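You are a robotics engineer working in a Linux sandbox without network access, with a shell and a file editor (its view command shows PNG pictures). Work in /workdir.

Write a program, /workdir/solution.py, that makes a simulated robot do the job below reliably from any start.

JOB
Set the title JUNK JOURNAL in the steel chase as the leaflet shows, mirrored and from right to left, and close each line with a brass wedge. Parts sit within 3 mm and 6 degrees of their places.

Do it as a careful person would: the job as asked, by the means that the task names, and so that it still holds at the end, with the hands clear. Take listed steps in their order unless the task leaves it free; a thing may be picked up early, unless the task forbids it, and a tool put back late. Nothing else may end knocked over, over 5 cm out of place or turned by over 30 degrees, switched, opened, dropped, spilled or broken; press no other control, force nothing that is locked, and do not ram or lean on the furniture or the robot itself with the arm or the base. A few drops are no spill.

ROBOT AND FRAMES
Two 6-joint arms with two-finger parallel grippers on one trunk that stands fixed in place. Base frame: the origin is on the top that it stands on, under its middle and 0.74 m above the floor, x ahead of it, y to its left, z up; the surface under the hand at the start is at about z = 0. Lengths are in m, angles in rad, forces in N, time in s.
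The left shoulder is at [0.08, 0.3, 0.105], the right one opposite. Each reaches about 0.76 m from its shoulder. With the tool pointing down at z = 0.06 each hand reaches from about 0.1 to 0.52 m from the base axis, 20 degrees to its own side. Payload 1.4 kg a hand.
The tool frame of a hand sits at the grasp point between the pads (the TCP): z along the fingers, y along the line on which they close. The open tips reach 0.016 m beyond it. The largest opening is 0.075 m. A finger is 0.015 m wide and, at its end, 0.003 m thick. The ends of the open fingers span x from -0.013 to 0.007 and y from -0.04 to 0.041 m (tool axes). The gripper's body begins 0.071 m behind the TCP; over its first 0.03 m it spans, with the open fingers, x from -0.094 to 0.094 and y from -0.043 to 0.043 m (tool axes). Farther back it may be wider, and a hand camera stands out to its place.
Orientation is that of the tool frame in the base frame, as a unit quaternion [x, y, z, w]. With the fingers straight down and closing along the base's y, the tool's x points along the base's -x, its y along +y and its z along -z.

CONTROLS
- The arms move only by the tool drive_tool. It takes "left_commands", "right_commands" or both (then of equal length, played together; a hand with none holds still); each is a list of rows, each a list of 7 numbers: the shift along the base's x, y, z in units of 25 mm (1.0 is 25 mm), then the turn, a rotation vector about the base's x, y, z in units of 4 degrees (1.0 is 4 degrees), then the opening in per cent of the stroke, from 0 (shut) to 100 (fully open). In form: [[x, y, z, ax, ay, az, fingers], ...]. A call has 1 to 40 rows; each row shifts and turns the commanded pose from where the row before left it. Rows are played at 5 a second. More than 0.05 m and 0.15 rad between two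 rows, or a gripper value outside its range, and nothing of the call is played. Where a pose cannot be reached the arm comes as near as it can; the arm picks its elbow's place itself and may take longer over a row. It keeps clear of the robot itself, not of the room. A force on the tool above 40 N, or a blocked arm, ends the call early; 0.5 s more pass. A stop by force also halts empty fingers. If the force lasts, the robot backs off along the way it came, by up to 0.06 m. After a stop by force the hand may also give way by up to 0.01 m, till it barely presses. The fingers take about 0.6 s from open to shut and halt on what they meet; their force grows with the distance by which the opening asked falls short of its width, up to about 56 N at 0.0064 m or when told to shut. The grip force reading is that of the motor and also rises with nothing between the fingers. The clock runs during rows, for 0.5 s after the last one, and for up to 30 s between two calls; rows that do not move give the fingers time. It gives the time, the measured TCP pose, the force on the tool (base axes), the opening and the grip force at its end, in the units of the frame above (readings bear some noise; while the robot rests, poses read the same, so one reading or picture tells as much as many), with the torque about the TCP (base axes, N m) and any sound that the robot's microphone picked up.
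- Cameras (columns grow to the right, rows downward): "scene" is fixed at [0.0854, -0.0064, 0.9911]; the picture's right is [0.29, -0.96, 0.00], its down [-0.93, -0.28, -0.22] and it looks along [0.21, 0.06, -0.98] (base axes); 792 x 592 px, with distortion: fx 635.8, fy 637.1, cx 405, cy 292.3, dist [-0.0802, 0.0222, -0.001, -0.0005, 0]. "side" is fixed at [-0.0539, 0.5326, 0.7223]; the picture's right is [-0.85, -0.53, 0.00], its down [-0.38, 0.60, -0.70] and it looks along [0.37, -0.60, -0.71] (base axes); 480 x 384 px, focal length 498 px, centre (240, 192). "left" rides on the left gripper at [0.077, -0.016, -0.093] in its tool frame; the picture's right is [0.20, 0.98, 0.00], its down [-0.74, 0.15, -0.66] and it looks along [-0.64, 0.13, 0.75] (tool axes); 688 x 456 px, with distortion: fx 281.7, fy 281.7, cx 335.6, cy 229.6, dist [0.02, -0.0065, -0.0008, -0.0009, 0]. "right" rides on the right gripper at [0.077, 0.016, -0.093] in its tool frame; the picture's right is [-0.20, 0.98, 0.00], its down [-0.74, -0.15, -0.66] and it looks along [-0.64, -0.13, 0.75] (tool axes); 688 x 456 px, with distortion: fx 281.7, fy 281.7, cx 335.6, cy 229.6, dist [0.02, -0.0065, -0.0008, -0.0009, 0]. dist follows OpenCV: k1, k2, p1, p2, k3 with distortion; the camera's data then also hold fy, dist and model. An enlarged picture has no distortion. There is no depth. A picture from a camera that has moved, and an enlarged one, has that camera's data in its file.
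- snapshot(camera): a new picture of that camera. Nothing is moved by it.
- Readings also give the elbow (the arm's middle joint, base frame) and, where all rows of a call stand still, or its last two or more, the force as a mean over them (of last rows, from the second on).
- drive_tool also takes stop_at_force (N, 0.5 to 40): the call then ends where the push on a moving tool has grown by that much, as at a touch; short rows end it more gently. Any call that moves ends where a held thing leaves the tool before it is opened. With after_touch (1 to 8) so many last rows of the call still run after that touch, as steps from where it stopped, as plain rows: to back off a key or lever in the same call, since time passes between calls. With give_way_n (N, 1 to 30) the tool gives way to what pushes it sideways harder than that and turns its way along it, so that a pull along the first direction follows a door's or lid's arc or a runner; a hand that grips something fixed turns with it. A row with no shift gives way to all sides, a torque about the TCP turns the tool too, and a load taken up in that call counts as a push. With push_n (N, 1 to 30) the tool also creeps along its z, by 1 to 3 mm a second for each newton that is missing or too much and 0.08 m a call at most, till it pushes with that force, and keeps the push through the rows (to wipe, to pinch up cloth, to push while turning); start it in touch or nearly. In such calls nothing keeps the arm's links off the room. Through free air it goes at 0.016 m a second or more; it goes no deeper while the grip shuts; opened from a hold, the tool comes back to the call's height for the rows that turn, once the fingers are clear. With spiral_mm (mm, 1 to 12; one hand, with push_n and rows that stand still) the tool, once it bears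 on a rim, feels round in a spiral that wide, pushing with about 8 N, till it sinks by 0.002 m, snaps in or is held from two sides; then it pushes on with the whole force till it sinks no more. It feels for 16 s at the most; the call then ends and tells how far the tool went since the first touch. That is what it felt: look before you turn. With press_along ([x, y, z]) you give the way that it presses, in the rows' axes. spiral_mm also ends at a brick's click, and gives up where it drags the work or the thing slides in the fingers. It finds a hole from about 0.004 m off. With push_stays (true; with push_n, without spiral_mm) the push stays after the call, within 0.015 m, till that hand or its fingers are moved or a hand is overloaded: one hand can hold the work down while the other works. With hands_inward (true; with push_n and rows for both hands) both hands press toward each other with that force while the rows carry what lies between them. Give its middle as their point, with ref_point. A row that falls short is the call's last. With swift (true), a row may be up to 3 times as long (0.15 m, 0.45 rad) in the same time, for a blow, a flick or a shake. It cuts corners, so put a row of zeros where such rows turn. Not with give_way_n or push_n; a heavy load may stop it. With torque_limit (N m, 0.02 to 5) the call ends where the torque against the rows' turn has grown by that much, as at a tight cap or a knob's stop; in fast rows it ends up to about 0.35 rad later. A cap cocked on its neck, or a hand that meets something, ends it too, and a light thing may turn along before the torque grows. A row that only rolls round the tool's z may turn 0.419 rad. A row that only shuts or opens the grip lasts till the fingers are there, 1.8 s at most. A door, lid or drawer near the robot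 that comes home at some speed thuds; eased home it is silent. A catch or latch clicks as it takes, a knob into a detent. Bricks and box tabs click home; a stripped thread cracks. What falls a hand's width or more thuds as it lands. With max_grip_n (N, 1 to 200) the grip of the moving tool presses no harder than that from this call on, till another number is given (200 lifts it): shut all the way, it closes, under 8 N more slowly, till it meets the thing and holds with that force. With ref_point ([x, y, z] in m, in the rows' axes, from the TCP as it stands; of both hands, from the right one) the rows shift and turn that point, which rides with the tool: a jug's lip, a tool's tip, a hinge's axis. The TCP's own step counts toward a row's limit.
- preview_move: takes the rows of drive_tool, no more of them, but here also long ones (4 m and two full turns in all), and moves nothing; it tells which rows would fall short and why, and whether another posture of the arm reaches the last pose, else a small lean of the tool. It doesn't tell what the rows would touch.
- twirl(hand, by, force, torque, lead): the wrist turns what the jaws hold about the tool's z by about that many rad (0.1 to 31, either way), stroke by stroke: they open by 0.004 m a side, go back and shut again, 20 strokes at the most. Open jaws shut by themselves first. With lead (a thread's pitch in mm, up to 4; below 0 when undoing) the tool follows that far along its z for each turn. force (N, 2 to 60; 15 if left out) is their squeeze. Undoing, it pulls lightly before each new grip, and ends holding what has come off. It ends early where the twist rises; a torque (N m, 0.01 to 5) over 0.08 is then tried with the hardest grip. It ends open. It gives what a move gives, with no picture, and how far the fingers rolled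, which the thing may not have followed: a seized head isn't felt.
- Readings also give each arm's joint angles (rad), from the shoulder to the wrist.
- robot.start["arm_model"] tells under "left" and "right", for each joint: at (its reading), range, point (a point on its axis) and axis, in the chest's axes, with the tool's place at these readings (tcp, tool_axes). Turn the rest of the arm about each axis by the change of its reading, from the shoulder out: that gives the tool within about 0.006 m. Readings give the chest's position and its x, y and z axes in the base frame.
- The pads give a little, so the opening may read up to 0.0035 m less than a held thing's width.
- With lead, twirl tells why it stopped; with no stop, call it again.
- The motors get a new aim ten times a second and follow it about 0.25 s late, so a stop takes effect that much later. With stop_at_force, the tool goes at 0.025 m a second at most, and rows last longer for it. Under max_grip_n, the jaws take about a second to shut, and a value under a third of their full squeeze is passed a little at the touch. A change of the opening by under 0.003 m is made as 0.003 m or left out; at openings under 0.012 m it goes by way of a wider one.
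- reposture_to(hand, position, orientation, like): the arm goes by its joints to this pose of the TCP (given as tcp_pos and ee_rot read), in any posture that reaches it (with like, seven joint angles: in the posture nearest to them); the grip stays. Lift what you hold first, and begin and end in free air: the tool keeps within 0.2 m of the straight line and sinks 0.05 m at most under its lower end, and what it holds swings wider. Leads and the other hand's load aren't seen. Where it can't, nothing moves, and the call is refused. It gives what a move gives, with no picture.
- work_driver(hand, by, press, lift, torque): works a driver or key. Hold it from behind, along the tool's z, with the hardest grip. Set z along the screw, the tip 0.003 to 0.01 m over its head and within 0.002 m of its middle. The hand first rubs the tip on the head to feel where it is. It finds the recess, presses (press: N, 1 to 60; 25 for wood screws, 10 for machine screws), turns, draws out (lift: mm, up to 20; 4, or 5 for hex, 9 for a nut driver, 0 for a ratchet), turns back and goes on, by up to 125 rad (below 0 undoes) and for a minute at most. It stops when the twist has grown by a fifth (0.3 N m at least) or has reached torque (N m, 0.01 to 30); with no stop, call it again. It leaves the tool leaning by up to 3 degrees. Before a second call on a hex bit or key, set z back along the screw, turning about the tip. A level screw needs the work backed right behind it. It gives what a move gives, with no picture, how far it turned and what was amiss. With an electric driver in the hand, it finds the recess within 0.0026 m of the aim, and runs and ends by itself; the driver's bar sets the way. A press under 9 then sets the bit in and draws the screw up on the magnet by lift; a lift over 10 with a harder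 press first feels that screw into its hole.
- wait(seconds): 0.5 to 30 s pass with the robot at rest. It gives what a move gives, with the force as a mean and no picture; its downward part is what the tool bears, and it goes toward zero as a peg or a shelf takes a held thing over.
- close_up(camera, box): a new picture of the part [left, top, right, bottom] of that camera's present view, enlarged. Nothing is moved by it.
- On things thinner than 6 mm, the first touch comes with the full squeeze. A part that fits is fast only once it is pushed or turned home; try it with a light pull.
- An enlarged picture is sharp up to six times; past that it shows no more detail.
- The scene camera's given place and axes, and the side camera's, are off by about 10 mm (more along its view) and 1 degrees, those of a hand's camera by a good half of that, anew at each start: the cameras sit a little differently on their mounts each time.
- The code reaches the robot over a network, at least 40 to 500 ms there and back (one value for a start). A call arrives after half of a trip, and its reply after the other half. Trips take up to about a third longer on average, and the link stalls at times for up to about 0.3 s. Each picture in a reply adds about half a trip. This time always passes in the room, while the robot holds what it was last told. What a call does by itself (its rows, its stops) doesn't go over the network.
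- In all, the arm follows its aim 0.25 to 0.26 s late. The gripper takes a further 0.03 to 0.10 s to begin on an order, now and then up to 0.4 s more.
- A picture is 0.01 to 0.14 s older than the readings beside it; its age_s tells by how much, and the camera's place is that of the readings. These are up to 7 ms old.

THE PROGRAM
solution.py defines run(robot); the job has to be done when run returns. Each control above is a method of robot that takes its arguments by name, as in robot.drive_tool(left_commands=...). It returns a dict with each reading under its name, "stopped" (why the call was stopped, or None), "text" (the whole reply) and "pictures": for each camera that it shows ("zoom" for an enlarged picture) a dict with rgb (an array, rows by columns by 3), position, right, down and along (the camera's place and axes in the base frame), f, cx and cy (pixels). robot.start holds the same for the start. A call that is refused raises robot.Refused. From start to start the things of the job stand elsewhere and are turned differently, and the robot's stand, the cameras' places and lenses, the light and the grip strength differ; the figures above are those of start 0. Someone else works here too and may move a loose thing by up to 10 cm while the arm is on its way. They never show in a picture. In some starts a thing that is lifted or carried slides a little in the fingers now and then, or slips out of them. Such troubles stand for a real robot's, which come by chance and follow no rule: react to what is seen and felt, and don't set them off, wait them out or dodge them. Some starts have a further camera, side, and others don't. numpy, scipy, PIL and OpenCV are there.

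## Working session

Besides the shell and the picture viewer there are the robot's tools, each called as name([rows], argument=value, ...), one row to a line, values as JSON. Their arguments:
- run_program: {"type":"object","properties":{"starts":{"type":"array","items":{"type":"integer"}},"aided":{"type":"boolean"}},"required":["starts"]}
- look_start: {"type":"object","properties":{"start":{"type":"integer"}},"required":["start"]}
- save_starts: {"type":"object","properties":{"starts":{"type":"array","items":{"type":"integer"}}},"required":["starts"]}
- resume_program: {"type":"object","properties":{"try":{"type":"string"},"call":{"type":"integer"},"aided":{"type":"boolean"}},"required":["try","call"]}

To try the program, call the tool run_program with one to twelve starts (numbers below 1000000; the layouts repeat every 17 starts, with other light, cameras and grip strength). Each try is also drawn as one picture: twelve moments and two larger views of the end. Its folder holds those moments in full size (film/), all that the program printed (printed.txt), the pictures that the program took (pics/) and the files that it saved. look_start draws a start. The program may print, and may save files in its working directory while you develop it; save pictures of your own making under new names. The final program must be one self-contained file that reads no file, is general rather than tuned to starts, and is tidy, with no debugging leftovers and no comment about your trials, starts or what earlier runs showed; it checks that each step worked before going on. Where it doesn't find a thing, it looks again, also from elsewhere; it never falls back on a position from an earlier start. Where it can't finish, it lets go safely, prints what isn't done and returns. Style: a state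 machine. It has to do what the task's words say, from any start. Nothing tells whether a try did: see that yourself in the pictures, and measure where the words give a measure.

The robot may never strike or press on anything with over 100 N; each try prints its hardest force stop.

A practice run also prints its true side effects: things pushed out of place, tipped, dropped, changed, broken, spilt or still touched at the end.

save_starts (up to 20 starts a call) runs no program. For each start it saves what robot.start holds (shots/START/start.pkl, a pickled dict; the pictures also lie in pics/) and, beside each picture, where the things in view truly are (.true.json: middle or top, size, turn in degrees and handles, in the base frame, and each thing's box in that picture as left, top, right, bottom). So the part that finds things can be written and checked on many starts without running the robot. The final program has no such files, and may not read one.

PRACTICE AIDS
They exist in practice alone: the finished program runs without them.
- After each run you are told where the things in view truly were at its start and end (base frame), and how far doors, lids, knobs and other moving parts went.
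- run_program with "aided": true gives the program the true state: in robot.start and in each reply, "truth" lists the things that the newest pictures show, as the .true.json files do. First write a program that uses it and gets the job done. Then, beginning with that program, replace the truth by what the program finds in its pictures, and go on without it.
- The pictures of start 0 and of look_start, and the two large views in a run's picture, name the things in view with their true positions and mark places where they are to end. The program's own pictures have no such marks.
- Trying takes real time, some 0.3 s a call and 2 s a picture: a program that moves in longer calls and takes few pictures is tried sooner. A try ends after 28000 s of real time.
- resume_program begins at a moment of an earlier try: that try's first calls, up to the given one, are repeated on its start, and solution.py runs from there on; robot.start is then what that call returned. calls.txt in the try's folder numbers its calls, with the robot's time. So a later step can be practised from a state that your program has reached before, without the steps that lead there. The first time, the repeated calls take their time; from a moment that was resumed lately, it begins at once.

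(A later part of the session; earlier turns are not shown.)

```bash
cd /workdir && cat src/70_job.py
```

```text
# ---------------------------------------------------------------- the job

PARKS = (1.5, 1.05, 1.9, 0.2)
PATIENCE = 14
UNSLIPPED = [0.07 * MM, 0.3 * MM, 0.07 * MM, 0.1 * DEG, 0.2 * DEG, 0.1 * DEG]
SLIPPED = [3 * MM, 0.1 * MM, 5 * MM, 0.1 * DEG, 30 * DEG, 0.1 * DEG]


class Setback(Exception):
    """A step didn't work; the state machine goes on with the state that is named."""

    def __init__(self, reason, state):
        super().__init__(reason)
        self.state = state


class Typesetter:
    """The state machine. Each state is a method that returns the next state."""

    def __init__(self, robot):
        self.robot = robot
        self.calibration = Calibration()
        self.arms = [Arm(robot, side, self.calibration) for side in SIDES]
        self.cameras = [Camera(robot, name) for name in ("scene", "side") if name in robot.start["pictures"]]
        self.planner = Planner(self.arms)
        self.bench = Bench()
        self.plan = None
        self.held, self.held_support = None, 0
        self.misfits = 0
        self.leads, self.examined, self.lost = [], [], []
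        self.setbacks = Counter()
        self.troubles = Setback, Interrupted, LinAlgError, robot.Refused

    def run(self):
        state = self.find_chase
        try:
            while state and self.setbacks[self.place] < PATIENCE:
                try:
                    state = state()
                except self.troubles as trouble:
                    print(f"{state.__name__}: {trouble}")
                    self.setbacks[self.place] += 1
                    self.planner.snags.append((self.arm, self.arm.tool))
                    state = trouble.state if isinstance(trouble, Setback) else self.recover
        finally:
            self.finish()

    @property
    def place(self):
        """The first place that is still empty."""
        return next(iter(self.bench.empty), None)

    @property
    def in_hand(self):
        """The held part's box, as a list that may be empty."""
        return [] if self.held is None else [(self.arm.tool @ self.held, self.plan.part.shape.size)]

    # Moves that several states share

    def nearest_arm(self, point):
        return min(self.arms, key=lambda arm: norm(arm.chain.points[0] - point))

    def travel(self, arm, T, opening=None):
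        """Lifts the hand clear and takes it to T, if need be by way of a pose in front of the shoulder."""
        planner = self.planner
        clear = planner.above(arm.tool)
        if clear[2, 3] > arm.tool[2, 3] + 10 * MM:
            outward = unit((clear[:3, 3] - arm.chain.points[0]) * [1, 1, 0])
            lifts = (pose(outward * shift * MM) @ clear for shift in (0, 10, -10, 25, -25, 45))
            arm.move(next(filter(arm.may_visit, lifts), clear))
        if not arm.may_follow(planner.route(arm, T)):
            arm.play(planner.route(arm, planner.stance(arm, 0)))
            if not arm.may_follow(planner.route(arm, T)):
                planner.snags.append((arm, T))
                raise Interrupted("the robot's body is in the way")
        arm.grip = opening or arm.grip
        arm.play(planner.route(arm, T))

    def park(self, arm, angle=PARKS[0]):
        T = self.planner.stance(arm, angle)
        if norm(arm.tool[:3, 3] - T[:3, 3]) > 0.04:
            self.travel(arm, T)

    def hover(self, T, opening=None):
        """Takes the working hand over T. After a setback it makes sure that the arm rests where it is sent."""
        self.travel(self.arm, self.planner.above(T), opening)
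        if self.setbacks[self.place]:
            self.arm.trim()

    def take_turn(self, arm):
        """Gives the room over the table to one arm."""
        for other in self.arms:
            if other is not arm:
                self.park(other)
        self.arm = arm

    def overviews(self):
        """Yields the fixed cameras again and again, with the arms in one posture after another."""
        for angle in PARKS:
            for arm in self.arms:
                self.park(arm, angle)
            yield from self.cameras

    def tour(self, arm, point, count):
        """Takes the open hand to viewpoints all round a point, and yields at each."""
        self.take_turn(arm)
        viewpoints = self.planner.viewpoints(arm, point, count)
        ways = [norm(arm.solve(T) - arm.joints) for T in viewpoints]
        for T in viewpoints[::-1] if ways and ways[-1] < ways[0] else viewpoints:
            try:
                self.travel(arm, T)
            except Interrupted:
                continue
            if arm.grip < FULL_OPENING:
                arm.set_grip(FULL_OPENING)
            yield

    def steer(self, *aims):
        """Glides the held part through poses in the chase's frame. Returns the pose that it is seen in."""
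        bench = self.bench
        self.arm.settle(*(bench.chase @ aim @ inv(self.held) for aim in aims), is_free=aims[-1][2, 3] > RIM)
        view, match = self.look_at_held()
        if match.support < 0.5 * self.held_support and match.seen > 0.3:
            raise Setback("the part has shifted in the fingers", self.recover)
        if not bench.fit_chase(view, self.in_hand):
            raise Setback("the chase isn't where it was seen", self.recover)
        bench.anchor(view, self.in_hand)
        return inv(bench.chase) @ self.arm.tool @ self.held

    def aim(self, shift, z):
        """A pose for the held part, shifted along the line from its place.

        A part that meets the rim creeps away from the shoulder, so the aim is a little on the near side."""
        inward = unit(carry(inv(self.bench.chase @ self.place.T), self.arm.chain.points[0]))
        return self.place.T @ pose([shift, 0.4 * MM * inward[1], z - FLOOR])

    def let_go(self):
        """Opens the fingers and lifts them off. Returns the part's pose."""
        arm = self.arm
        T, self.held = arm.tool @ self.held, None
        arm.set_grip(arm.opening + 9 * MM)
        arm.move(raised(arm.tool, 25 * MM), stride=5 * MM)
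        return T

    # Looks that several states share

    def sight_chase(self):
        """Finds the chase with the working hand's camera and learns from it."""
        arm, bench = self.arm, self.bench
        bench.move_chase(self.calibration.chase)
        view = arm.look(blockers=bench.boxes() + self.in_hand)
        spread = np.array([10 * MM] * 3 + [3 * DEG] * 3) / (4 if arm.is_calibrated else 1)
        match = find_chase_near(view, bench.chase, spread)
        if merit_of(match) < LIKELY:
            return False
        bench.move_chase(match.T)
        if self.in_hand:
            bench.anchor(view, self.in_hand)
        seen = inv(arm.camera) @ bench.chase
        if not arm.learn_from_chase(bench.chase):
            self.calibration.put_chase(bench.chase, 10 * MM)
        bench.move_chase(arm.camera @ seen)
        return True

    def sight_part(self, part, radius=6 * MM, least=0.5):
        """Finds a loose part near where it is expected. Returns the view and the match."""
        view = self.arm.look(part.centre, 28 * MM + 0.8 * radius)
        match = self.bench.fit_loose(view, part, radius)
        if merit_of(match) < least:
            self.doubt(part)
            raise Setback(f"{part.kind} isn't where it was seen", self.survey)
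        part.T = match.T
        return view, match

    def doubt(self, part):
        """Forgets a part; only a hand's camera may tell what lies there."""
        self.bench.loose.remove(part)
        self.lost.append(part.centre)

    def look_at_held(self):
        """A close-up of the held part, and its fit there if it sits in the fingers as it did."""
        tool = self.arm.tool
        view = self.arm.look(centre_of(tool @ self.held), 50 * MM, self.bench.obstacles())
        return view, refine(view, HeldShape(self.plan.part.shape, self.held), tool, UNSLIPPED)

    def measure_slip(self):
        """Between the pads the part lies in shadow, so a slip counts only if the picture is plain."""
        (view, match), tool = self.look_at_held(), self.arm.tool
        if match.support < 0.55:
            guesses = [(match.shape, tool @ pose(Z * depth * MM, Y * turn * DEG))
                       for turn in range(-45, 46, 5) for depth in (0, 6)]
            across = pose(tool[:3, 3] - view.eye) @ view.T
            found = search(view, guesses, 8 * MM, across)[:6]
            slips = [refine(view, shape, T, SLIPPED, tool) for _, shape, T in found]
            slips = [slip for slip in slips if is_pinched(inv(slip.T @ self.held) @ tool, slip.shape.shape)
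                     and slip.support > match.support + 0.2]
            match = max([match, *slips], key=partial(evidence, view))
        self.held, self.held_support = inv(tool) @ match.T @ self.held, match.support

    def align(self, camera):
        """Corrects a fixed camera's pose by where it sees the chase, of which an arm may hide half."""
        bench = self.bench
        view = camera.look(bench.chase[:3, 3], 0.16, bench.boxes())
        match = locate(view, turns_of(CHASE, bench.chase, range(-4, 5, 2)), 60 * MM, [0.02] * 6)
        if merit_of(match) > max(0.45, camera.merit - 0.1):
            camera.T, camera.merit = bench.chase @ inv(match.T) @ camera.T, merit_of(match)

    def search_with(self, camera, earlier):
        """Names the things that a fixed camera sees. Those that it can't be sure of become leads."""
        bench, is_first = self.bench, not earlier and not self.bench.seated
        for point in blobs_in(camera.look(), bench.chase[:3, 3], 0.5, bench.chase)[:30]:
            if not bench.missing or bench.explains(point) or is_near(point, bench.clutter):
                continue
            part = next((part for part in earlier if is_near(point, [part.centre])), None)
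            if not (part or bench.is_on_chase(point) or is_near(point, self.lost, 25 * MM)):
                match = identify(camera.look(point), point)
                trusts_wedge = is_first and point[0] < Planner.FAR_EDGE
                if match and (match.shape.kind != WEDGE or trusts_wedge and match.support > 0.82):
                    part = Part(match.shape.kind, upright(match.T))
            if part is None:
                self.add_lead(point)
            elif not (bench.explains(part.centre) or bench.double_of(part)):
                bench.loose.append(part)
        for part in [part for part in bench.loose if part.kind in bench.surplus and bench.missing]:
            self.doubt(part)
            self.add_lead(part.centre)

    def add_lead(self, point):
        if not is_near(point, self.leads + self.examined, 20 * MM):
            self.leads.append(point)

    def spot(self, lead):
        """The unknown thing that the hand's camera sees at a lead. Others that it sees become leads."""
        bench, view = self.bench, self.arm.look()
        for T, size in bench.boxes():
            view.mask(carry(T, corners_of(size)))
        blobs = [blob + bench.is_on_chase(blob) * (view.eye - blob) * FLOOR / (view.eye - blob)[2]
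                 for blob in blobs_in(view, lead, 0.17, bench.chase)]
        blobs = [blob for blob in blobs if not bench.explains(blob)]
        point = next((blob for blob in blobs if is_near(blob, [lead], 30 * MM)), None)
        for blob in blobs[:3]:
            if blob is point:
                self.examined.append(point)
            else:
                self.add_lead(blob)
        return point

    # States that find things

    def find_chase(self):
        guesses = [(CHASE, pose([0.38, -0.1, 0], Z * yaw * DEG)) for yaw in range(0, 360, 4)]
        matches = []
        for camera in self.overviews():
            matches.append(locate(camera.look(), guesses, 0.45, [0.02] * 5 + [0.1], tries=4, grain=3 * MM))
            if merit_of(matches[-1]) > SURE:
                break
        match = max(matches, key=merit_of)
        if merit_of(match) < 0.35:
            raise Setback("the chase isn't seen", self.find_chase)
        self.calibration.put_chase(match.T, 25 * MM)
        self.arm = self.nearest_arm(match.T[:3, 3])
        return self.calibrate

    def calibrate(self):
        arm, sightings = self.arm, []
        for _ in self.tour(arm, self.calibration.chase[:3, 3], 5):
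            arm.knows_fingers = arm.knows_fingers or arm.find_fingers()
            sightings.append(self.sight_chase())
        if sightings and not any(sightings):
            raise Setback("the hand's camera doesn't see the chase", self.find_chase)
        arm.is_calibrated = True
        return self.choose if self.bench.loose or self.leads else self.survey

    def survey(self):
        """Looks for the loose parts with the fixed cameras, and notes where to look for the rest."""
        bench = self.bench
        bench.move_chase(self.calibration.chase)
        earlier, bench.loose = bench.loose, []
        self.leads, self.examined = [], []
        for camera in self.overviews():
            self.align(camera)
            self.search_with(camera, earlier)
            self.leads = [lead for lead in self.leads if not bench.explains(lead)]
            is_promising = self.lost and is_near(self.lost[-1], self.leads, 0.12)
            if not bench.missing or is_promising and camera is self.cameras[-1]:
                break
        bench.loose += [part for part in earlier if part.kind in bench.missing
                        and not (bench.explains(part.centre) or bench.double_of(part))]
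        if not (bench.missing or earlier or bench.seated):
            bench.clutter = list(self.leads)
        sweep = [bench.chase[:3, 3] * Y + [x, y, 0] for x in (0.2, 0.42) for y in (0, -0.22, 0.22)]
        for point in self.lost[-1:] + sweep:
            self.add_lead(np.r_[point[:2], BODY / 2])
        return self.choose

    def examine(self):
        """Looks closely and from all sides at what lies at the next lead."""
        bench, arm, lead = self.bench, self.arm, self.leads.pop(0)
        self.examined.append(lead)
        views, reading, sightings = [], [], []
        for count, _ in enumerate(self.tour(arm, lead, 4)):
            if bench.is_on_chase(lead):
                self.sight_chase()
            point = centre_of(reading[-1].T) if reading else self.spot(lead)
            if point is not None:
                sightings += [] if reading else [point]
                views.append(arm.look(point, 40 * MM, bench.obstacles()))
                reading = read_part(views, point, bench.missing, reading)
            if not reading:
                views = []
            if shows_letter(views, reading) or count and not reading:
                break
        if reading and np.median([merit_of(match) for match in reading]) > SURE:
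            part = Part(reading[-1].shape.kind, max(reading, key=merit_of).T)
            is_stuck = bench.is_on_chase(part.centre) and self.setbacks[self.place] > 1
            bench.note(bench.stand_in(part.centre) if is_stuck and tilt_of(part.T) > 8 * DEG else part)
        elif sightings and bench.is_on_chase(sightings[0]):
            bench.note(bench.stand_in(np.mean(sightings, axis=0)))
        return self.choose

    def inspect(self):
        """Looks at the seated parts from several sides, and takes back those that don't sit well."""
        bench = self.bench
        seated = list(bench.seated)
        if not seated:
            return self.survey if bench.missing else self.choose
        unknown = [place for place in bench.empty[:1] if place.kind in bench.missing]
        middle, poses, views = self.calibration.chase[:3, 3], {place: [] for place in seated + unknown}, 0
        for _ in self.tour(self.nearest_arm(middle), middle, 4):
            if self.sight_chase():
                view = self.arm.look(carry(bench.chase, Z * RIM), 85 * MM)
                views += bench.fit_chase(view)
                for place in poses:
                    T = bench.fit_seated(view, place)
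                    poses[place] += [] if T is None else [six_of(T)]
        if not views:
            raise Setback("the hand's camera doesn't see the chase", self.find_chase)
        for place, found in poses.items():
            if len(found) >= (2 if place in unknown else 1):
                bench.seated[place] = nudge(np.median(found, axis=0))
                if not place.fits(bench.seated[place]):
                    bench.unseat(place)
            elif place in seated:
                self.lost.append(centre_of(bench.chase @ bench.seated.pop(place)))
        state = self.survey if bench.missing else self.choose
        if any(place not in bench.seated for place in seated):
            raise Setback("a part doesn't sit in its place", state)
        return state

    # States that move parts

    def choose(self):
        bench, place = self.bench, self.place
        if place is None:
            return None
        bench.move_chase(self.calibration.chase)
        if bench.missing and self.leads and len(self.examined) < 30:
            likely = self.lost[-3:] or [bench.chase[:3, 3]]
            self.leads.sort(key=lambda lead: norm(lead - likely, axis=1).min())
            self.arm = self.nearest_arm(self.leads[0])
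            return self.examine if self.arm.is_calibrated else self.calibrate
        self.leads, self.examined = [], []
        parts = self.next_parts()
        plans = [plan for part in parts
                 for plan in self.planner.plans(part, bench.chase @ place.T, bench.obstacles(part),
                                                bench.free_spots(part), part.kind == place.kind)]
        if not plans:
            for part in parts:
                self.doubt(part)
            self.planner.snags.clear()
            self.setbacks[place] += 3
            raise Setback(f"no {place.kind} is in reach", self.survey)
        self.plan = plan = min(plans, key=COST)
        plan.part.T, self.misfits = plan.start, 0
        self.take_turn(plan.arm)
        if not plan.arm.is_calibrated:
            return self.calibrate
        barred = [T for T in (plan.start @ plan.hold, plan.goal @ plan.hold)
                  if not plan.arm.may_visit(self.planner.above(T), T)]
        self.planner.snags += [(plan.arm, T) for T in barred]
        return self.choose if barred else self.fish if plan.part.is_vague else self.approach

    def next_parts(self):
        """What to take: a part that only needs sliding, else one that is in the way, else the next."""
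        bench, place = self.bench, self.place
        right = [part for part in bench.loose if part.kind == place.kind]
        standing = [part for part in right
                    if not part.is_vague and any(bench.is_in_slot(T, place) for T in part.twins)]
        if standing:
            return standing
        for later in PLACES[PLACES.index(place):]:
            if later.line is place.line and later in bench.seated:
                bench.unseat(later)
        return [part for part in bench.loose if bench.is_on_chase(part.centre)] or right

    def approach(self):
        """Looks at the part from over it, and makes sure that it is what it was taken for."""
        arm, plan, part = self.arm, self.plan, self.plan.part
        self.hover(part.T @ plan.hold, plan.opening)
        if self.bench.is_on_chase(part.centre):
            self.sight_chase()
        view, match = self.sight_part(part, 32 * MM, SURE if part.kind == WEDGE else LIKELY)
        if tilt_of(part.T) < 5 * DEG and not self.bench.is_on_chase(part.centre):
            rival = identify(view, part.centre)
            is_better = rival and rank_of(rival) > rank_of(match) + 0.08
            if is_better and not part.is_like(Part(rival.shape.kind, rival.T)):
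                part.kind, part.T = rival.shape.kind, rival.T
                raise Setback("a part was misread", self.survey)
            seen = inv(arm.camera) @ part.T
            arm.learn_from_table(part.T)
            part.T = arm.camera @ seen
        if arm.solve(part.T @ plan.hold) is None:
            raise Setback(f"{part.kind} needs another grasp", self.choose)
        return self.grasp

    def grasp(self):
        arm, plan, part = self.arm, self.plan, self.plan.part
        gate = pose(part.up * (GRASP_DEPTH + 8 * MM)) @ part.T @ plan.hold
        arm.move(gate)
        if plan.opening < plan.width + 15 * MM:
            arm.settle(gate)
            self.sight_part(part)
        for slack in (1, 1, 1.3, 2):
            arm.settle(part.T @ plan.hold)
            self.sight_part(part)
            if is_within((part.T @ plan.hold - arm.tool)[:3, 3] / slack, 1.6, 1.6, 2.2):
                break
        else:
            self.doubt(part)
            raise Setback(f"the fingers don't come down beside {part.kind}", self.survey)
        error = six_of(inv(arm.tool) @ part.T @ plan.hold)
        self.held, self.held_support = nudge(error * [1, 0, 1, 0, 1, 0]) @ inv(plan.hold), 0
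        self.bench.loose.remove(part)
        arm.set_grip(0)
        if not -4.5 * MM < arm.opening - plan.width < 2.5 * MM:
            self.lost.append(centre_of(self.let_go()))
            raise Setback(f"the fingers didn't close on {part.kind}", self.survey)
        if plan.is_final and self.bench.is_in_slot(part.T, self.place):
            return self.slide_home
        return self.carry if plan.is_final else self.set_down

    def fish(self):
        """Closes the fingers on whatever lies askew in the chase, so that it can be put on the table."""
        arm, plan, part = self.arm, self.plan, self.plan.part
        self.hover(part.T @ plan.hold, plan.opening)
        self.sight_chase()
        self.doubt(part)
        arm.move(raised(part.T @ plan.hold, 25 * MM))
        arm.settle(part.T @ plan.hold, is_free=False)
        arm.set_grip(0)
        if arm.opening < 8 * MM:
            raise Setback("the fingers didn't close on what lies in the chase", self.inspect)
        self.held, self.misfits = inv(plan.hold), 1
        return self.set_down

    def carry(self):
        goal = self.calibration.chase @ pose(X * ASIDE) @ self.place.T
        self.hover(goal @ inv(self.held))
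        if not self.sight_chase():
            raise Setback("the chase isn't seen", self.recover)
        self.measure_slip()
        return self.line_up

    def line_up(self):
        shape, aim = self.plan.part.shape, self.aim(self.place.entry, RIM + 3.5 * MM)
        way = [self.aim(ASIDE, FLOOR + BODY + 8 * MM), self.aim(ASIDE, RIM + 6 * MM)]
        for slack in (1, 1, 1, 1.3, 1.3, 1.6):
            if not self.planner.can_set(self.arm, shape, self.bench.chase @ aim, inv(self.held)):
                raise Setback("the part has slipped too far to be set", self.put_aside)
            error = six_of(inv(aim) @ self.steer(*way, aim))
            if is_within(error / slack, 1.4, 0.7, 3.5, 2.5, 2.5, 1.5):
                return self.lower
            if error[2] > 7 * MM:
                break
            way = []
        raise Setback("the part doesn't come in line with the slot", self.recover)

    def lower(self):
        place = self.place
        seen = self.steer(self.aim(place.entry, FLOOR + 2 * MM), self.aim(place.push, FLOOR + MM),
                          self.aim(place.push, FLOOR - MM))
        if seen[2, 3] > FLOOR + 5 * MM:
            raise Setback("the part doesn't enter the slot", self.recover)
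        return self.release if place.fits(seen) else self.slide_home

    def slide_home(self):
        place = self.place
        for slack in (1, 1.4, 1.8):
            depth = 1.8 * MM * slack
            seen = self.steer(self.aim(place.push, FLOOR + MM), self.aim(place.push, FLOOR - depth))
            if place.fits(seen, slack):
                return self.release
        raise Setback("the part doesn't go home", self.recover)

    def release(self):
        bench, place = self.bench, self.place
        bench.seated[place] = place.T
        centre = centre_of(self.let_go())
        view = self.arm.look(centre, 65 * MM)
        if not bench.fit_chase(view):
            return self.inspect
        bench.anchor(view, but=place)
        seen = bench.fit_seated(view, place)
        if seen is None or not place.fits(seen):
            return self.inspect
        bench.seated[place] = seen
        self.planner.snags.clear()
        self.lost.clear()
        return self.choose if bench.empty else self.inspect

    def set_down(self):
        arm, goal = self.arm, self.plan.goal
        self.hover(goal @ inv(self.held))
        if not self.plan.part.is_vague:
            self.measure_slip()
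        arm.move(raised(goal @ inv(self.held), 5 * MM))
        arm.settle(raised(goal @ inv(self.held), -1.5 * MM), is_free=False)
        if (arm.tool @ self.held - goal)[2, 3] > 7 * MM:
            self.bench.clutter.append(goal[:3, 3])
            raise Setback("something lies on the spot", self.put_aside)
        part = Part(self.plan.part.kind, self.let_go())
        if self.plan.part.is_vague or max(tilt_of(self.plan.start), tilt_of(goal)) > 8 * DEG:
            self.lost.append(part.centre)
            self.leads = [part.centre]
        else:
            self.bench.loose.append(part)
            self.sight_part(part, 8 * MM)
        return self.inspect if self.misfits else self.choose

    def recover(self):
        """Tries the chase again with a part that is still held, or notes where it was lost."""
        arm = self.arm
        if self.held is None:
            return self.inspect
        arm.set_grip(0)
        if arm.opening < 8 * MM:
            self.lost.append(centre_of(arm.tool @ self.held))
            self.held = None
            return self.inspect
        self.misfits += 1
        return self.carry if self.plan.is_final and self.misfits < 3 else self.put_aside

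    def put_aside(self):
        """Finds a spot for the held part, from where it can be taken anew."""
        bench, plan = self.bench, self.plan
        picks, spots = [plan._replace(cost=0, hold=inv(self.held))], bench.free_spots(plan.part)
        detours = self.planner.detours(plan.part, picks, bench.chase @ self.place.T, bench.obstacles(), spots)
        put_back = plan._replace(cost=99, goal=plan.start, is_final=False)
        self.plan = min([put_back, *detours], key=COST)
        self.misfits += 1
        return self.set_down

    def finish(self):
        """Puts down what is still held, takes the hands clear, and tells what isn't done."""
        if self.held is not None:
            with suppress(*self.troubles):
                self.put_aside()
                self.set_down()
        if self.held is not None:
            with suppress(*self.troubles):
                self.arm.move(raised(self.arm.tool, -(self.arm.tool @ self.held)[2, 3]), stop_at_force=6)
            with suppress(*self.troubles):
                self.let_go()
        for arm in self.arms:
            with suppress(*self.troubles):
                self.park(arm)
        left = [f"{place.kind} of {place.line.text}" for place in self.bench.empty]
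        print("Not set: " + ", ".join(left) if left else "Both lines are set and wedged.")


def run(robot):
    Typesetter(robot).run()
```

```bash
cd /workdir && cat src/10_head.py src/20_shapes.py
```

```text
"""Sets JUNK JOURNAL in the chase, mirrored and from right to left, and wedges both lines.

The fixed cameras find the chase and the loose parts, and the hands' cameras guide every grasp and
every insertion; all of them work by fitting the parts' edges to the picture. The state machine:

    find_chase -> calibrate -> survey -> choose -> approach -> grasp -> carry -> line_up -> lower
    -> (slide_home) -> release -> choose ... -> inspect -> finish

A part that can't be set with one grasp is set down on the way and taken anew (set_down). After a
setback the machine goes on with recover, put_aside, inspect, survey, examine or fish.
"""
from collections import Counter, namedtuple
from contextlib import suppress
from dataclasses import dataclass
from functools import partial
from itertools import product
from operator import attrgetter

import cv2
import numpy as np
from numpy.linalg import LinAlgError, inv, norm
from scipy.spatial.transform import Rotation

MM = 1e-3
DEG = np.pi / 180
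X, Y, Z = np.eye(3)

# The job, in the chase's frame: x runs against the lines, y is the letters' "up", z = 0 is the table.
WEDGE = "W"
CHASE_SIZE = np.array([210, 125, 16]) * MM
RIM = CHASE_SIZE[2]
FLOOR = 8 * MM
ROUNDING = 0.9 * MM
SLOT_WIDTH = 27.45 * MM
Line = namedtuple("Line", "text y half_length")
LINES = (Line("JUNK", 30.25 * MM, 48.1 * MM), Line("JOURNAL", -30.25 * MM, 80 * MM))
WIDTH = dict(J=15.95 * MM, U=19.55 * MM, N=21.9 * MM, K=20.75 * MM, O=23.05 * MM,
             R=18.35 * MM, A=24.35 * MM, L=17.1 * MM, W=14 * MM)
DEPTH = 25.35 * MM
BODY = 21.7 * MM
RELIEF = 1.55 * MM
SYMMETRIC = "NOW"


# ---------------------------------------------------------------- poses

def pose(shift=(0, 0, 0), turn=(0, 0, 0)):
    """The 4x4 pose with this position and rotation vector."""
    T = np.eye(4)
    T[:3, :3] = cv2.Rodrigues(np.array(turn, float))[0]
    T[:3, 3] = shift
    return T


def nudge(six):
    return pose(six[:3], six[3:])


def six_of(T):
    return np.r_[T[:3, 3], Rotation.from_matrix(T[:3, :3]).as_rotvec()]


def carry(T, points):
    return np.asarray(points) @ T[:3, :3].T + T[:3, 3]


def yaw_of(T):
    return np.arctan2(T[1, 0] - T[0, 1], T[0, 0] + T[1, 1])


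def tilt_of(T):
    return np.arccos(np.clip(T[2, 2], -1, 1))


def upright(T, z=0.0):
    return pose([T[0, 3], T[1, 3], z], Z * yaw_of(T))


def wrap(angle):
    return (angle + np.pi) % (2 * np.pi) - np.pi


def is_near(point, others, distance=12 * MM):
    return any(norm((point - other)[:2]) < distance for other in others)


def is_within(error, *limits):
    """Whether an error of position and turn keeps to limits in millimetres and degrees."""
    return all(abs(value) < limit * scale for value, limit, scale in zip(error, limits, [MM] * 3 + [DEG] * 3))


def unit(v):
    return v / np.maximum(norm(v, axis=-1, keepdims=True), 1e-12)


# ---------------------------------------------------------------- shapes

def arc(x, y, rx, ry, first, last):
    angles = np.linspace(first, last, 2 + abs(last - first) // 12) * DEG
    return list(zip(x + rx * np.cos(angles), y + ry * np.sin(angles)))


# Outlines of the mirrored letters, 23 units high: the outer ring first, then the hole.
GLYPH_UNIT = 0.993 * MM
GLYPHS = dict(
    J=[[(-6.8, 11.5), *arc(0, -4.7, 6.8, 6.8, 180, 360), (6.8, -2.8), (2.6, -2.8),
        *arc(0, -4.7, 2.6, 2.6, 360, 180), (-2.6, 11.5)]],
    U=[[(-8.6, 11.5), *arc(0, -2.9, 8.6, 8.6, 180, 360), (8.6, 11.5), (4.4, 11.5),
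        *arc(0, -2.9, 4.4, 4.4, 360, 180), (-4.4, 11.5)]],
    N=[[(-9.75, 11.5), (-9.75, -11.5), (-5, -11.5), (5.55, 4.4), (5.55, -11.5), (9.75, -11.5),
        (9.75, 11.5), (5, 11.5), (-5.55, -4.4), (-5.55, 11.5)]],
    K=[[(9.2, 11.5), (5, 11.5), (5, 1.6), (-3.6, 11.5), (-9.2, 11.5), (-1.2, 2.2), (-9.2, -11.5),
        (-4.3, -11.5), (1.7, -1.2), (5, -5), (5, -11.5), (9.2, -11.5)]],
    O=[arc(0, 0, 10.35, 11.5, 0, 348), arc(0, 0, 6.15, 7.3, 348, 0)],
    R=[[(8.05, 11.5), *arc(-0.8, 4.25, 7.25, 7.25, 90, 248), (-8.05, -11.5), (-3.3, -11.5), (1.2, -3),
        (3.85, -3), (3.85, -11.5), (8.05, -11.5)],
       [(3.85, 1.2), *arc(-0.8, 4.25, 3.05, 3.05, 270, 90), (3.85, 7.3)]],
    A=[[(-2.6, 11.5), (-11.05, -11.5), (-6.65, -11.5), (-5, -7), (5, -7), (6.65, -11.5), (11.05, -11.5),
        (2.6, 11.5)],
       [(0, 6.6), (3.45, -2.8), (-3.45, -2.8)]],
    L=[[(7.35, 11.5), (3.15, 11.5), (3.15, -7.3), (-7.35, -7.3), (-7.35, -11.5), (7.35, -11.5)]])

# Points on edges, the edges' directions, and the way to their warm or bright side (zero: either).
Outline = namedtuple("Outline", "points along side")


def trace(corners, spacing, closed=True):
    """Evenly spaced points on a polyline and its direction at each."""
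    corners = np.array([*corners, corners[0]] if closed else corners, float)
    legs = np.diff(corners, axis=0)
    ends = np.r_[0, np.cumsum(norm(legs, axis=1))]
    count = max(1, round(ends[-1] / spacing))
    way = (np.arange(count) + 0.5) / count * ends[-1]
    leg = np.searchsorted(ends, way) - 1
    along = unit(legs)[leg]
    return corners[leg] + along * (way - ends[leg])[:, None], along


def stack(pieces):
    return [np.concatenate(column) for column in zip(*pieces)]


def rectangle(x, y, half_x, half_y, z):
    return [(x + i * half_x, y + j * half_y, z) for i, j in ((-1, -1), (1, -1), (1, 1), (-1, 1))]


def corners_of(size):
    """The corners of a box that stands on the origin."""
    return np.array([corner for z in (0, size[2]) for corner in rectangle(0, 0, *size[:2] / 2, z)])


def centre_of(T):
    """The middle of a part that has the pose T."""
    return carry(T, Z * BODY / 2)


class PartShape:
    """A letter block or a wedge; its frame is in the middle of its foot."""
    cue = "warmth"
    grain = 0.9 * MM
    level = BODY

    def __init__(self, kind):
        self.kind = kind
        half = WIDTH[kind] / 2
        self.size = np.array([2 * half, DEPTH, BODY + (kind != WEDGE) * RELIEF])
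        flank = [(half, 0), (half, BODY)]
        if kind == WEDGE:
            flank = [(half - 2 * MM, 0), (half, 5 * MM), (half, BODY)]
        profile = np.array([(x, 0, z) for x, z in flank] + [(-x, 0, z) for x, z in flank[::-1]])
        following = np.roll(profile, -1, axis=0)
        normals = unit(np.cross(following - profile, Y)) * -1
        edges = []
        for k, (a, b) in enumerate(zip(profile, following)):
            out = Y * DEPTH / 2
            edges += [(a + out, b + out, normals[k], Y), (a - out, b - out, normals[k], -Y),
                      (a - out, a + out, normals[k], normals[k - 1])]
        pieces = []
        for a, b, first, second in edges:
            points, along = trace([a, b], 1.2 * MM, closed=False)
            pieces.append((points, along, np.tile([first, second], (len(points), 1, 1))))
        self.points, self.along, self.faces = stack(pieces)
        self.glyph = stack([trace([(x * GLYPH_UNIT, y * GLYPH_UNIT, BODY) for x, y in ring], MM)
                            for ring in GLYPHS[kind]]) if kind != WEDGE else None

    def outline(self, eye):
        facing = np.einsum("nfk,nk->nf", self.faces, unit(eye - self.points)) > 0.03
        shown = facing.any(axis=1)
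        is_border = ~facing.all(axis=1) & (self.kind != WEDGE)
        side = (Z * BODY / 2 - self.points) * is_border[:, None]
        pieces = [(self.points[shown], self.along[shown], side[shown])]
        if self.glyph and unit(eye - Z * BODY)[2] > 0.2:
            points, along = self.glyph
            outward = np.cross(along, Z)
            is_far = np.sum(outward * (eye - points), axis=1) < 0
            pieces.append((points + np.outer(is_far, Z * RELIEF), along, outward))
        return Outline(*stack(pieces))


class HeldShape:
    """A part with the pose `held` in another frame, such as the hand's."""
    cue, grain, level = PartShape.cue, PartShape.grain, 0

    def __init__(self, shape, held):
        self.shape, self.held = shape, held

    def outline(self, eye):
        points, along, side = self.shape.outline(carry(inv(self.held), eye))
        return Outline(carry(self.held, points), along @ self.held[:3, :3].T, side @ self.held[:3, :3].T)


class ChaseShape:
    """The chase's top edges. They are rounded, so where they appear depends on the point of view."""
    cue, grain, level = "brightness", 2 * MM, RIM

    def __init__(self):
        points, along = trace(rectangle(0, 0, *CHASE_SIZE[:2] / 2, RIM), 4 * MM)
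        pieces = [(points, along, 0 * along, np.cross(along, Z))]
        for line in LINES:
            points, along = trace(rectangle(0, line.y, line.half_length, SLOT_WIDTH / 2, RIM), 2.5 * MM)
            pieces.append((points, along, np.cross(along, Z), np.cross(Z, along)))
        corners, self.along, self.side, self.walls = stack(pieces)
        self.cores = corners - ROUNDING * (self.walls + Z)

    def outline(self, eye):
        ray = eye - self.cores
        angle = np.arctan2(-np.sum(ray * self.walls, axis=1), ray[:, 2]).clip(0)[:, None]
        points = self.cores + ROUNDING * (np.cos(angle) * self.walls + np.sin(angle) * Z)
        return Outline(points, self.along, self.side)


def chase_walls():
    """The chase's bars and the ends of its slots as boxes (pose, size)."""
    length, width, _ = CHASE_SIZE
    sides = sorted([-width / 2, width / 2] + [line.y + k * SLOT_WIDTH / 2 for line in LINES for k in (-1, 1)])
    for low, high in zip(sides[::2], sides[1::2]):
        yield pose(Y * (low + high) / 2), np.array([length, high - low, RIM])
    for line, sign in product(LINES, (-1, 1)):
        middle = sign * (length / 2 + line.half_length) / 2
        yield pose([middle, line.y, 0]), np.array([length / 2 - line.half_length, SLOT_WIDTH, RIM])


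def is_over(chase, points):
    return np.all(np.abs(carry(inv(chase), points)[..., :2]) < CHASE_SIZE[:2] / 2, axis=-1)


SHAPES = {kind: PartShape(kind) for kind in WIDTH}
CHASE = ChaseShape()
WALLS = list(chase_walls())
```

```bash
cd /workdir && cat src/30_view.py src/40_chain.py
```

```text
# ---------------------------------------------------------------- finding shapes in pictures

# A shape, its pose, the share of its visible edges that the picture confirms, and the share visible.
Match = namedtuple("Match", "shape T support seen")


def cue_of(rgb, cue):
    if cue == "warmth":
        return 6 * (rgb[..., 0] - rgb[..., 2]) / (rgb.sum(axis=-1) + 300)
    return np.log(rgb.mean(axis=-1) + 20)


def reported_pose(picture):
    T = pose(picture["position"])
    axes = np.array([picture["right"], picture["down"], picture["along"]]).T
    T[:3, :3] = Rotation.from_matrix(axes).as_matrix()
    return T


def grid_on(plane, half, grain):
    """A square of 2 * half + 1 by 2 * half + 1 points about a plane's origin."""
    steps = np.arange(-half, half + 1) * grain
    return carry(plane, np.stack([*np.meshgrid(steps, steps), np.zeros((len(steps),) * 2)], axis=-1))


class View:
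    """A picture taken from the pose T. Things in `blockers` (pose, size) and `masks` hide edges."""

    def __init__(self, picture, T, blockers=()):
        self.rgb = cv2.GaussianBlur(picture["rgb"].astype(np.float32), (0, 0), 0.7)
        self.size = np.array(self.rgb.shape[1::-1])
        self.focal = np.array([picture["f"], picture.get("fy", picture["f"])])
        self.centre = np.array([picture["cx"], picture["cy"]]) - 0.5
        self.distortion = picture.get("dist")
        self.T = T
        self.masked = np.zeros(self.rgb.shape[:2], np.uint8)
        self.blockers = blockers

    @property
    def eye(self):
        return self.T[:3, 3]

    def project(self, points):
        local = (np.asarray(points) - self.eye) @ self.T[:3, :3]
        x, y = np.moveaxis(local[..., :2] / np.maximum(local[..., 2:], 5 * MM), -1, 0)
        if self.distortion is not None:
            k1, k2, p1, p2, k3 = self.distortion
            r = np.minimum(x * x + y * y, 3)
            gain = 1 + r * (k1 + r * (k2 + r * k3))
            x, y = (x * gain + 2 * p1 * x * y + p2 * (r + 2 * x * x),
                    y * gain + 2 * p2 * x * y + p1 * (r + 2 * y * y))
        return np.stack([x, y], axis=-1) * self.focal + self.centre

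    def pixels_per_metre(self, point):
        return self.focal[0] / max((point - self.eye) @ self.T[:3, 2], 0.02)

    @staticmethod
    def sample(image, pixels):
        return cv2.remap(image, np.clip(pixels, -9, 9999).astype(np.float32), None, cv2.INTER_LINEAR,
                         borderMode=cv2.BORDER_REPLICATE)

    def shows(self, points, margin=3):
        pixels = self.project(points)
        inside = np.all((pixels > margin) & (pixels < self.size - 1 - margin), axis=-1)
        column, row = np.moveaxis(np.clip(pixels, 0, self.size - 1).astype(int), -1, 0)
        return inside & (self.masked[row, column] == 0)

    def mask(self, corners):
        """Hides what lies behind a convex body."""
        hull = cv2.convexHull(np.clip(self.project(corners), -9999, 9999).astype(np.int32))
        cv2.fillConvexPoly(self.masked, hull, 1)
        cv2.polylines(self.masked, [hull], True, 1, int(3 + 1.2 * MM * self.focal[0] / 0.13))

    def unblocked(self, points):
        clear = np.ones(len(points), bool)
        for T, size in self.blockers:
            start = carry(inv(T), points) - Z * size[2] / 2
            ray = carry(inv(T), self.eye) - Z * size[2] / 2 - start + 1e-9
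            ends = np.array([(-size / 2 - start) / ray, (size / 2 - start) / ray])
            clear &= ends.max(axis=0).min(axis=1) < np.maximum(ends.min(axis=0).max(axis=1), 0.01)
        return clear

    def edges_of(self, shape, T):
        """The visible edges of a shape at the pose T, in the base frame."""
        points, along, side = shape.outline(carry(inv(T), self.eye))
        points = carry(T, points)
        keep = self.shows(points) & self.unblocked(points)
        return Outline(points[keep], along[keep] @ T[:3, :3].T, side[keep] @ T[:3, :3].T)

    def flatten(self, plane, half, grain):
        """The picture laid on a grid, and which of its cells it shows."""
        grid = grid_on(plane, half, grain)
        blur = 0.4 * grain * self.pixels_per_metre(plane[:3, 3])
        rgb = cv2.GaussianBlur(self.rgb, (0, 0), blur) if blur > 0.6 else self.rgb
        return self.sample(rgb, self.project(grid)), self.shows(grid, 1)


def edge_fields(rgb, valid, cue):
    """Per cell the slope of the cue and the doubled direction of any colour edge, both saturating."""
    def slopes(image):
        image = cv2.GaussianBlur(image, (0, 0), 0.8)
        return [cv2.Sobel(image, cv2.CV_32F, *order) / 8 for order in ((1, 0), (0, 1))]

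    signed = np.dstack(slopes(cue_of(rgb, cue)))
    signed /= np.sqrt(np.sum(signed ** 2, axis=2, keepdims=True) + 0.08 ** 2)
    gx, gy = slopes(colour_contrast(np.log(rgb + 20)))
    doubled = np.dstack([np.sum(gx * gx - gy * gy, axis=2), np.sum(2 * gx * gy, axis=2)])
    doubled /= np.sum(gx * gx + gy * gy, axis=2, keepdims=True) + 3 * 0.035 ** 2
    return (np.dstack([signed, doubled]) * valid[..., None]).astype(np.float32)


def colour_contrast(rgb):
    """Stresses differences of hue over those of brightness."""
    mean = rgb.mean(axis=-1, keepdims=True)
    return mean + 2.5 * (rgb - mean)


def search(view, guesses, radius, plane=None, grain=None):
    """Slides each guess (shape, pose) along a plane. Returns (score, shape, pose), the best first."""
    shape, T = guesses[0]
    grain = grain or shape.grain
    if plane is None:
        plane = pose(carry(T, Z * shape.level))
    to_plane = inv(plane)
    eye = carry(to_plane, view.eye)

    def cells(points):
        local = carry(to_plane, points)
        return (eye + (local - eye) * eye[2] / (eye[2] - local[:, 2:]))[:, :2] / grain

    drawings = []
    for shape, T in guesses:
        points, along, side = shape.outline(carry(inv(T), view.eye))
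        keep = view.unblocked(carry(T, points)) | (radius > 20 * MM)
        points, along, side = points[keep], along[keep], side[keep]
        at = cells(carry(T, points))
        normal = unit(cells(carry(T, points + 1e-4 * along)) - at)[:, ::-1] * [1, -1]
        sign = np.sign(np.sum(normal * (cells(carry(T, points + 1e-3 * side)) - at), axis=1))[:, None]
        doubled = np.c_[normal[:, 0] ** 2 - normal[:, 1] ** 2, 2 * normal[:, 0] * normal[:, 1]]
        weights = np.c_[0.75 * sign * normal, (1 - 0.75 * abs(sign)) * doubled] / (len(at) + 10)
        drawings.append((np.round(at).astype(int), weights))
    reach = int(radius / grain)
    half = min(max(np.abs(at).max(initial=1) for at, _ in drawings), 200)
    fields = edge_fields(*view.flatten(plane, half + reach, grain), shape.cue)
    results = []
    for (shape, T), (at, weights) in zip(guesses, drawings):
        kernel = np.zeros((2 * half + 1, 2 * half + 1, 4), np.float32)
        np.add.at(kernel, tuple(np.clip(at + half, 0, 2 * half).T[::-1]), weights)
        _, score, _, cell = cv2.minMaxLoc(cv2.matchTemplate(fields, kernel, cv2.TM_CCORR))
        shift = plane[:3, :2] @ (np.array(cell) - reach) * grain
        results.append((score, shape, pose(shift) @ T))
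    return sorted(results, key=lambda result: -result[0])


def nearest_edges(view, edges, cue, reach):
    """For each model point the pixel of the likeliest edge across it, the normal, and if there is one."""
    pixels = view.project(edges.points)
    tangent = unit(view.project(edges.points + 1e-4 * edges.along) - pixels)
    normal = tangent[:, ::-1] * [1, -1]
    sign = np.sign(np.sum(normal * (view.project(edges.points + 1e-3 * edges.side) - pixels), axis=1))
    steps = np.arange(-reach - 3, reach + 3.01, 0.5)
    across = pixels[:, None] + steps[:, None] * normal[:, None]
    profile = sum(view.sample(view.rgb, across + k * tangent[:, None]) for k in (-1.5, 0, 1.5)) / 3
    change = (profile[:, 6:-2] - profile[:, 2:-6]) / (profile.mean(axis=1, keepdims=True) + 20)
    strength = norm(colour_contrast(change), axis=2) / 3 ** 0.5
    level = cue_of(profile, cue)
    agreement = np.clip(sign[:, None] * (level[:, 8:] - level[:, :-8]) / 0.12, 0, 1)
    agreement[sign == 0] = 1
    steps = steps[4:-4]
    is_peak = (strength[:, 1:-1] >= strength[:, :-2]) & (strength[:, 1:-1] > strength[:, 2:])
    merit = (np.sqrt(strength) * agreement * np.exp(-0.7 * (steps / reach) ** 2))[:, 1:-1] * is_peak
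    rows, best = np.arange(len(pixels)), merit.argmax(axis=1) + 1
    before, peak, after = (strength[rows, best + k] for k in (-1, 0, 1))
    offset = steps[best] + 0.25 * (before - after) / np.minimum(before - 2 * peak + after, -1e-6)
    found = (merit.max(axis=1) > 0) & (peak * agreement[rows, best] > 0.05)
    return pixels + np.clip(offset, -99, 99)[:, None] * normal, normal, found


def refine(view, shape, T, spread, prior=None):
    """Fits a shape's edges to the picture's, held to the prior pose with these standard deviations."""
    prior = T if prior is None else prior
    stiffness = np.diag(np.asarray(spread, float) ** -2)
    scale = view.pixels_per_metre(carry(T, Z * shape.level))
    finest = max(2.0, 0.4 * MM * scale)
    for reach in np.geomspace(max(2.5 * shape.grain * scale, 4), finest, 5).tolist() + [finest]:
        edges = view.edges_of(shape, T)
        if len(edges.points) < 12:
            return Match(shape, T, 0.0, 0.0)
        targets, normal, found = nearest_edges(view, edges, shape.cue, reach)
        points = carry(inv(T), edges.points)
        for _ in range(4):
            error = np.sum((view.project(carry(T, points)) - targets) * normal, axis=1)
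            to_camera = inv(view.T) @ T
            local = carry(to_camera, points)
            slope = np.c_[normal, -np.sum(normal * local[:, :2], axis=1) / local[:, 2]]
            slope = slope * view.focal[0] / local[:, 2:] @ to_camera[:3, :3]
            jacobian = np.c_[slope, np.cross(points, slope)]
            weight = found / (1 + (error / (0.4 * reach)) ** 2) ** 2 / (0.5 * reach) ** 2
            information = jacobian.T @ (jacobian * weight[:, None])
            pull = jacobian.T @ (weight * error) + stiffness @ six_of(inv(prior) @ T)
            T = T @ nudge(-np.linalg.solve(information + stiffness, pull))
    seen = len(points) / len(shape.outline(carry(inv(T), view.eye)).points)
    return Match(shape, T, np.mean(found & (np.abs(error) < 0.6 * finest)), seen)


def locate(view, guesses, radius, spread, tries=3, **options):
    """The best refined match among the guesses."""
    best = search(view, guesses, radius, **options)[:tries]
    return max((refine(view, shape, T, spread) for _, shape, T in best), key=merit_of)


def merit_of(match):
    return match.support * min(1, match.seen / 0.25)


def turns_of(shape, T, degrees):
    return [(shape, pose(T[:3, 3], Z * angle * DEG) @ pose(-T[:3, 3]) @ T) for angle in degrees]


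def blobs_in(view, middle, radius, chase):
    """Points where something of a part's size lies, the likeliest first. On steel only warm colours count."""
    grain = 2.5 * MM
    area = pose([middle[0], middle[1], 0.7 * BODY]), int(radius / grain), grain
    grid, (rgb, valid) = grid_on(*area), view.flatten(*area)
    ground = cv2.medianBlur(rgb.clip(0, 255).astype(np.uint8), 35).astype(np.float32)
    warmer = cue_of(rgb, "warmth") - cue_of(ground, "warmth")
    unlike = norm(colour_contrast(np.log((rgb + 20) / (ground + 20))), axis=2) / 3 ** 0.5
    unlike[is_over(chase, grid)] = 0
    distance = np.hypot(*np.mgrid[-14:15, -14:15]) * grain
    core, ring = distance < 11 * MM, np.abs(distance - 28 * MM) < 4 * MM
    score = cv2.filter2D((warmer.clip(0, 0.5) + 0.4 * unlike.clip(0, 0.5)) * valid, -1,
                         core / core.sum() - ring / ring.sum())
    is_peak = (score == cv2.dilate(score, np.ones((15, 15)))) & (score > 0.15)
    return [point for point in grid[is_peak][np.argsort(-score[is_peak])] if 0.05 < point[0] < 0.6]


class Camera:
    """A camera and the pose T that it is believed to have."""

    def __init__(self, robot, name):
        self.robot, self.name = robot, name
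        picture = robot.start["pictures"][name]
        self.T, self.merit = reported_pose(picture), 0
        self.lens = View(picture, np.eye(4))

    def look(self, point=None, half=32 * MM, blockers=()):
        """The whole picture, or a close-up that shows `half` metres above and below a point."""
        if point is None:
            return View(self.robot.snapshot(camera=self.name)["pictures"][self.name], self.T, blockers)
        point, size = carry(inv(self.T), point), self.lens.size
        reach = np.clip(size / size[1] * half * self.lens.pixels_per_metre(point), size / 12, size / 2)
        middle = np.clip(self.lens.project(point), reach, size - reach)
        box = [int(v) for v in (*(middle - reach), *(middle + reach))]
        return View(self.robot.close_up(camera=self.name, box=box)["pictures"]["zoom"], self.T, blockers)

# ---------------------------------------------------------------- the arm's geometry

JOINTS = [0, 1, 3, 4, 5, 6]

# The hand in its tool frame. A finger is a flat plate with a chisel tip; it widens toward -x, and
# the camera looks at it from +x. Its y is counted from the pad.
PAD = np.array([(6.3, 0, 16), (-6.7, 0, 15.5), (-43.2, 0, -40), (6.3, 0, -40)]) * MM
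FINGER_BACK = np.array([(6.6, 3, 15), (6.8, 7.6, -11.5), (6.7, 20.7, -43)]) * MM
FINGER_ROOT = np.array([(7, 0, -66), (7, 26, -66), (7, 26, -53), (-57, 26, -66), (-57, 0, -66)]) * MM
HAND_BODY = np.array([(-92, 45, -71), (-92, -45, -71), (8, 50, -66), (8, -50, -66), (94, 28, -90),
                      (94, -28, -90), (78, 28, -76), (78, -28, -76), (45, 0, -88)]) * MM
FULL_OPENING = 75 * MM


def both_fingers(points, opening):
    return [(points + Y * opening / 2) * [1, sign, 1] for sign in (1, -1)]


class FingerShape:
    """The outline of the fully open fingers as their camera sees it."""
    cue, grain, level = "brightness", 1 * MM, 0

    def __init__(self):
        pieces = []
        for corners, bright, spacing in ((PAD[:3], -Y, 2.5 * MM), (FINGER_BACK, Y, 2 * MM),
                                         ([PAD[0], PAD[0] + Y * 2.4 * MM], Z, 0.4 * MM)):
            for finger, sign in zip(both_fingers(np.array(corners), FULL_OPENING), (1, -1)):
                points, along = trace(finger, spacing, closed=False)
                pieces.append((points, along, np.tile(bright * [1, sign, 1], (len(points), 1))))
        self.edges = Outline(*stack(pieces))

    def outline(self, eye):
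        return self.edges


FINGERS = FingerShape()


def turned(axis, angle):
    return cv2.Rodrigues(axis * angle)[0]


def cross(a, b):
    return np.array([a[1] * b[2] - a[2] * b[1], a[2] * b[0] - a[0] * b[2], a[0] * b[1] - a[1] * b[0]])


def angle_about(axis, u, v):
    return np.arctan2(axis @ cross(u, v), u @ v - (axis @ u) * (axis @ v))


class Chain:
    """Kinematics of an arm: a swivel, three parallel hinges, and two wrist axes that meet."""

    def __init__(self, model, chest):
        self.home = np.array(model["at"])[JOINTS]
        self.low, self.high = np.array(model["range"])[JOINTS].T
        self.points = np.array(model["point"])[JOINTS] + chest
        self.axes = unit(np.array(model["axis"], float)[JOINTS])
        self.tool = pose(np.array(model["tcp"]) + chest)
        self.tool[:3, :3] = Rotation.from_matrix(np.array(model["tool_axes"]).T).as_matrix()
        self.wrist = self.points[5] + self.axes[5] * (self.axes[5] @ (self.points[4] - self.points[5]))
        self.wrist_in_tool = carry(inv(self.tool), self.wrist)
        self.bent = angle_about(self.axes[1], *np.diff(self.points[1:4], axis=0))

    def forward(self, joints):
        T = np.eye(4)
        for axis, point, angle in zip(self.axes, self.points, joints - self.home):
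            step = pose(turn=axis * angle)
            step[:3, 3] = point - step[:3, :3] @ point
            T = T @ step
        return T @ self.tool

    def inverse(self, T):
        """The joint angles for a tool pose, limits aside; None if it is too far away."""
        swivel, hinge, _, _, bend, roll = self.axes
        foot, shoulder, elbow, knuckle = self.points[:4]
        wrist = carry(T, self.wrist_in_tool) - foot
        first = angle_about(swivel, self.wrist - foot, wrist)
        back = turned(swivel, -first)
        wrist, rest = back @ wrist + foot, back @ T[:3, :3] @ self.tool[:3, :3].T
        pitch = angle_about(hinge, bend, cross(hinge, rest @ roll) * (bend @ cross(hinge, roll)))
        rest = turned(hinge, -pitch) @ rest
        fifth = angle_about(bend, roll, rest @ roll)
        sixth = angle_about(roll, bend, turned(bend, -fifth) @ rest @ bend)
        span = wrist - turned(hinge, pitch) @ (self.wrist - knuckle) - shoulder
        upper, fore = elbow - shoulder, knuckle - elbow
        cosine = (span @ span - upper @ upper - fore @ fore) / (2 * norm(upper) * norm(fore))
        if abs(cosine) > 0.98:
            return None
        third = np.copysign(np.arccos(cosine), self.bent) - self.bent
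        second = angle_about(hinge, upper + turned(hinge, third) @ fore, span)
        joints = self.home + [first, second, third, pitch - second - third, fifth, sixth]
        middle = (self.low + self.high) / 2
        return middle + wrap(joints - middle)

    def bend(self, joints):
        """How far the elbow is from straight."""
        return abs(self.bent + joints[2] - self.home[2])

    def slack(self, joints):
        return np.min(np.minimum(joints - self.low, self.high - joints))
```

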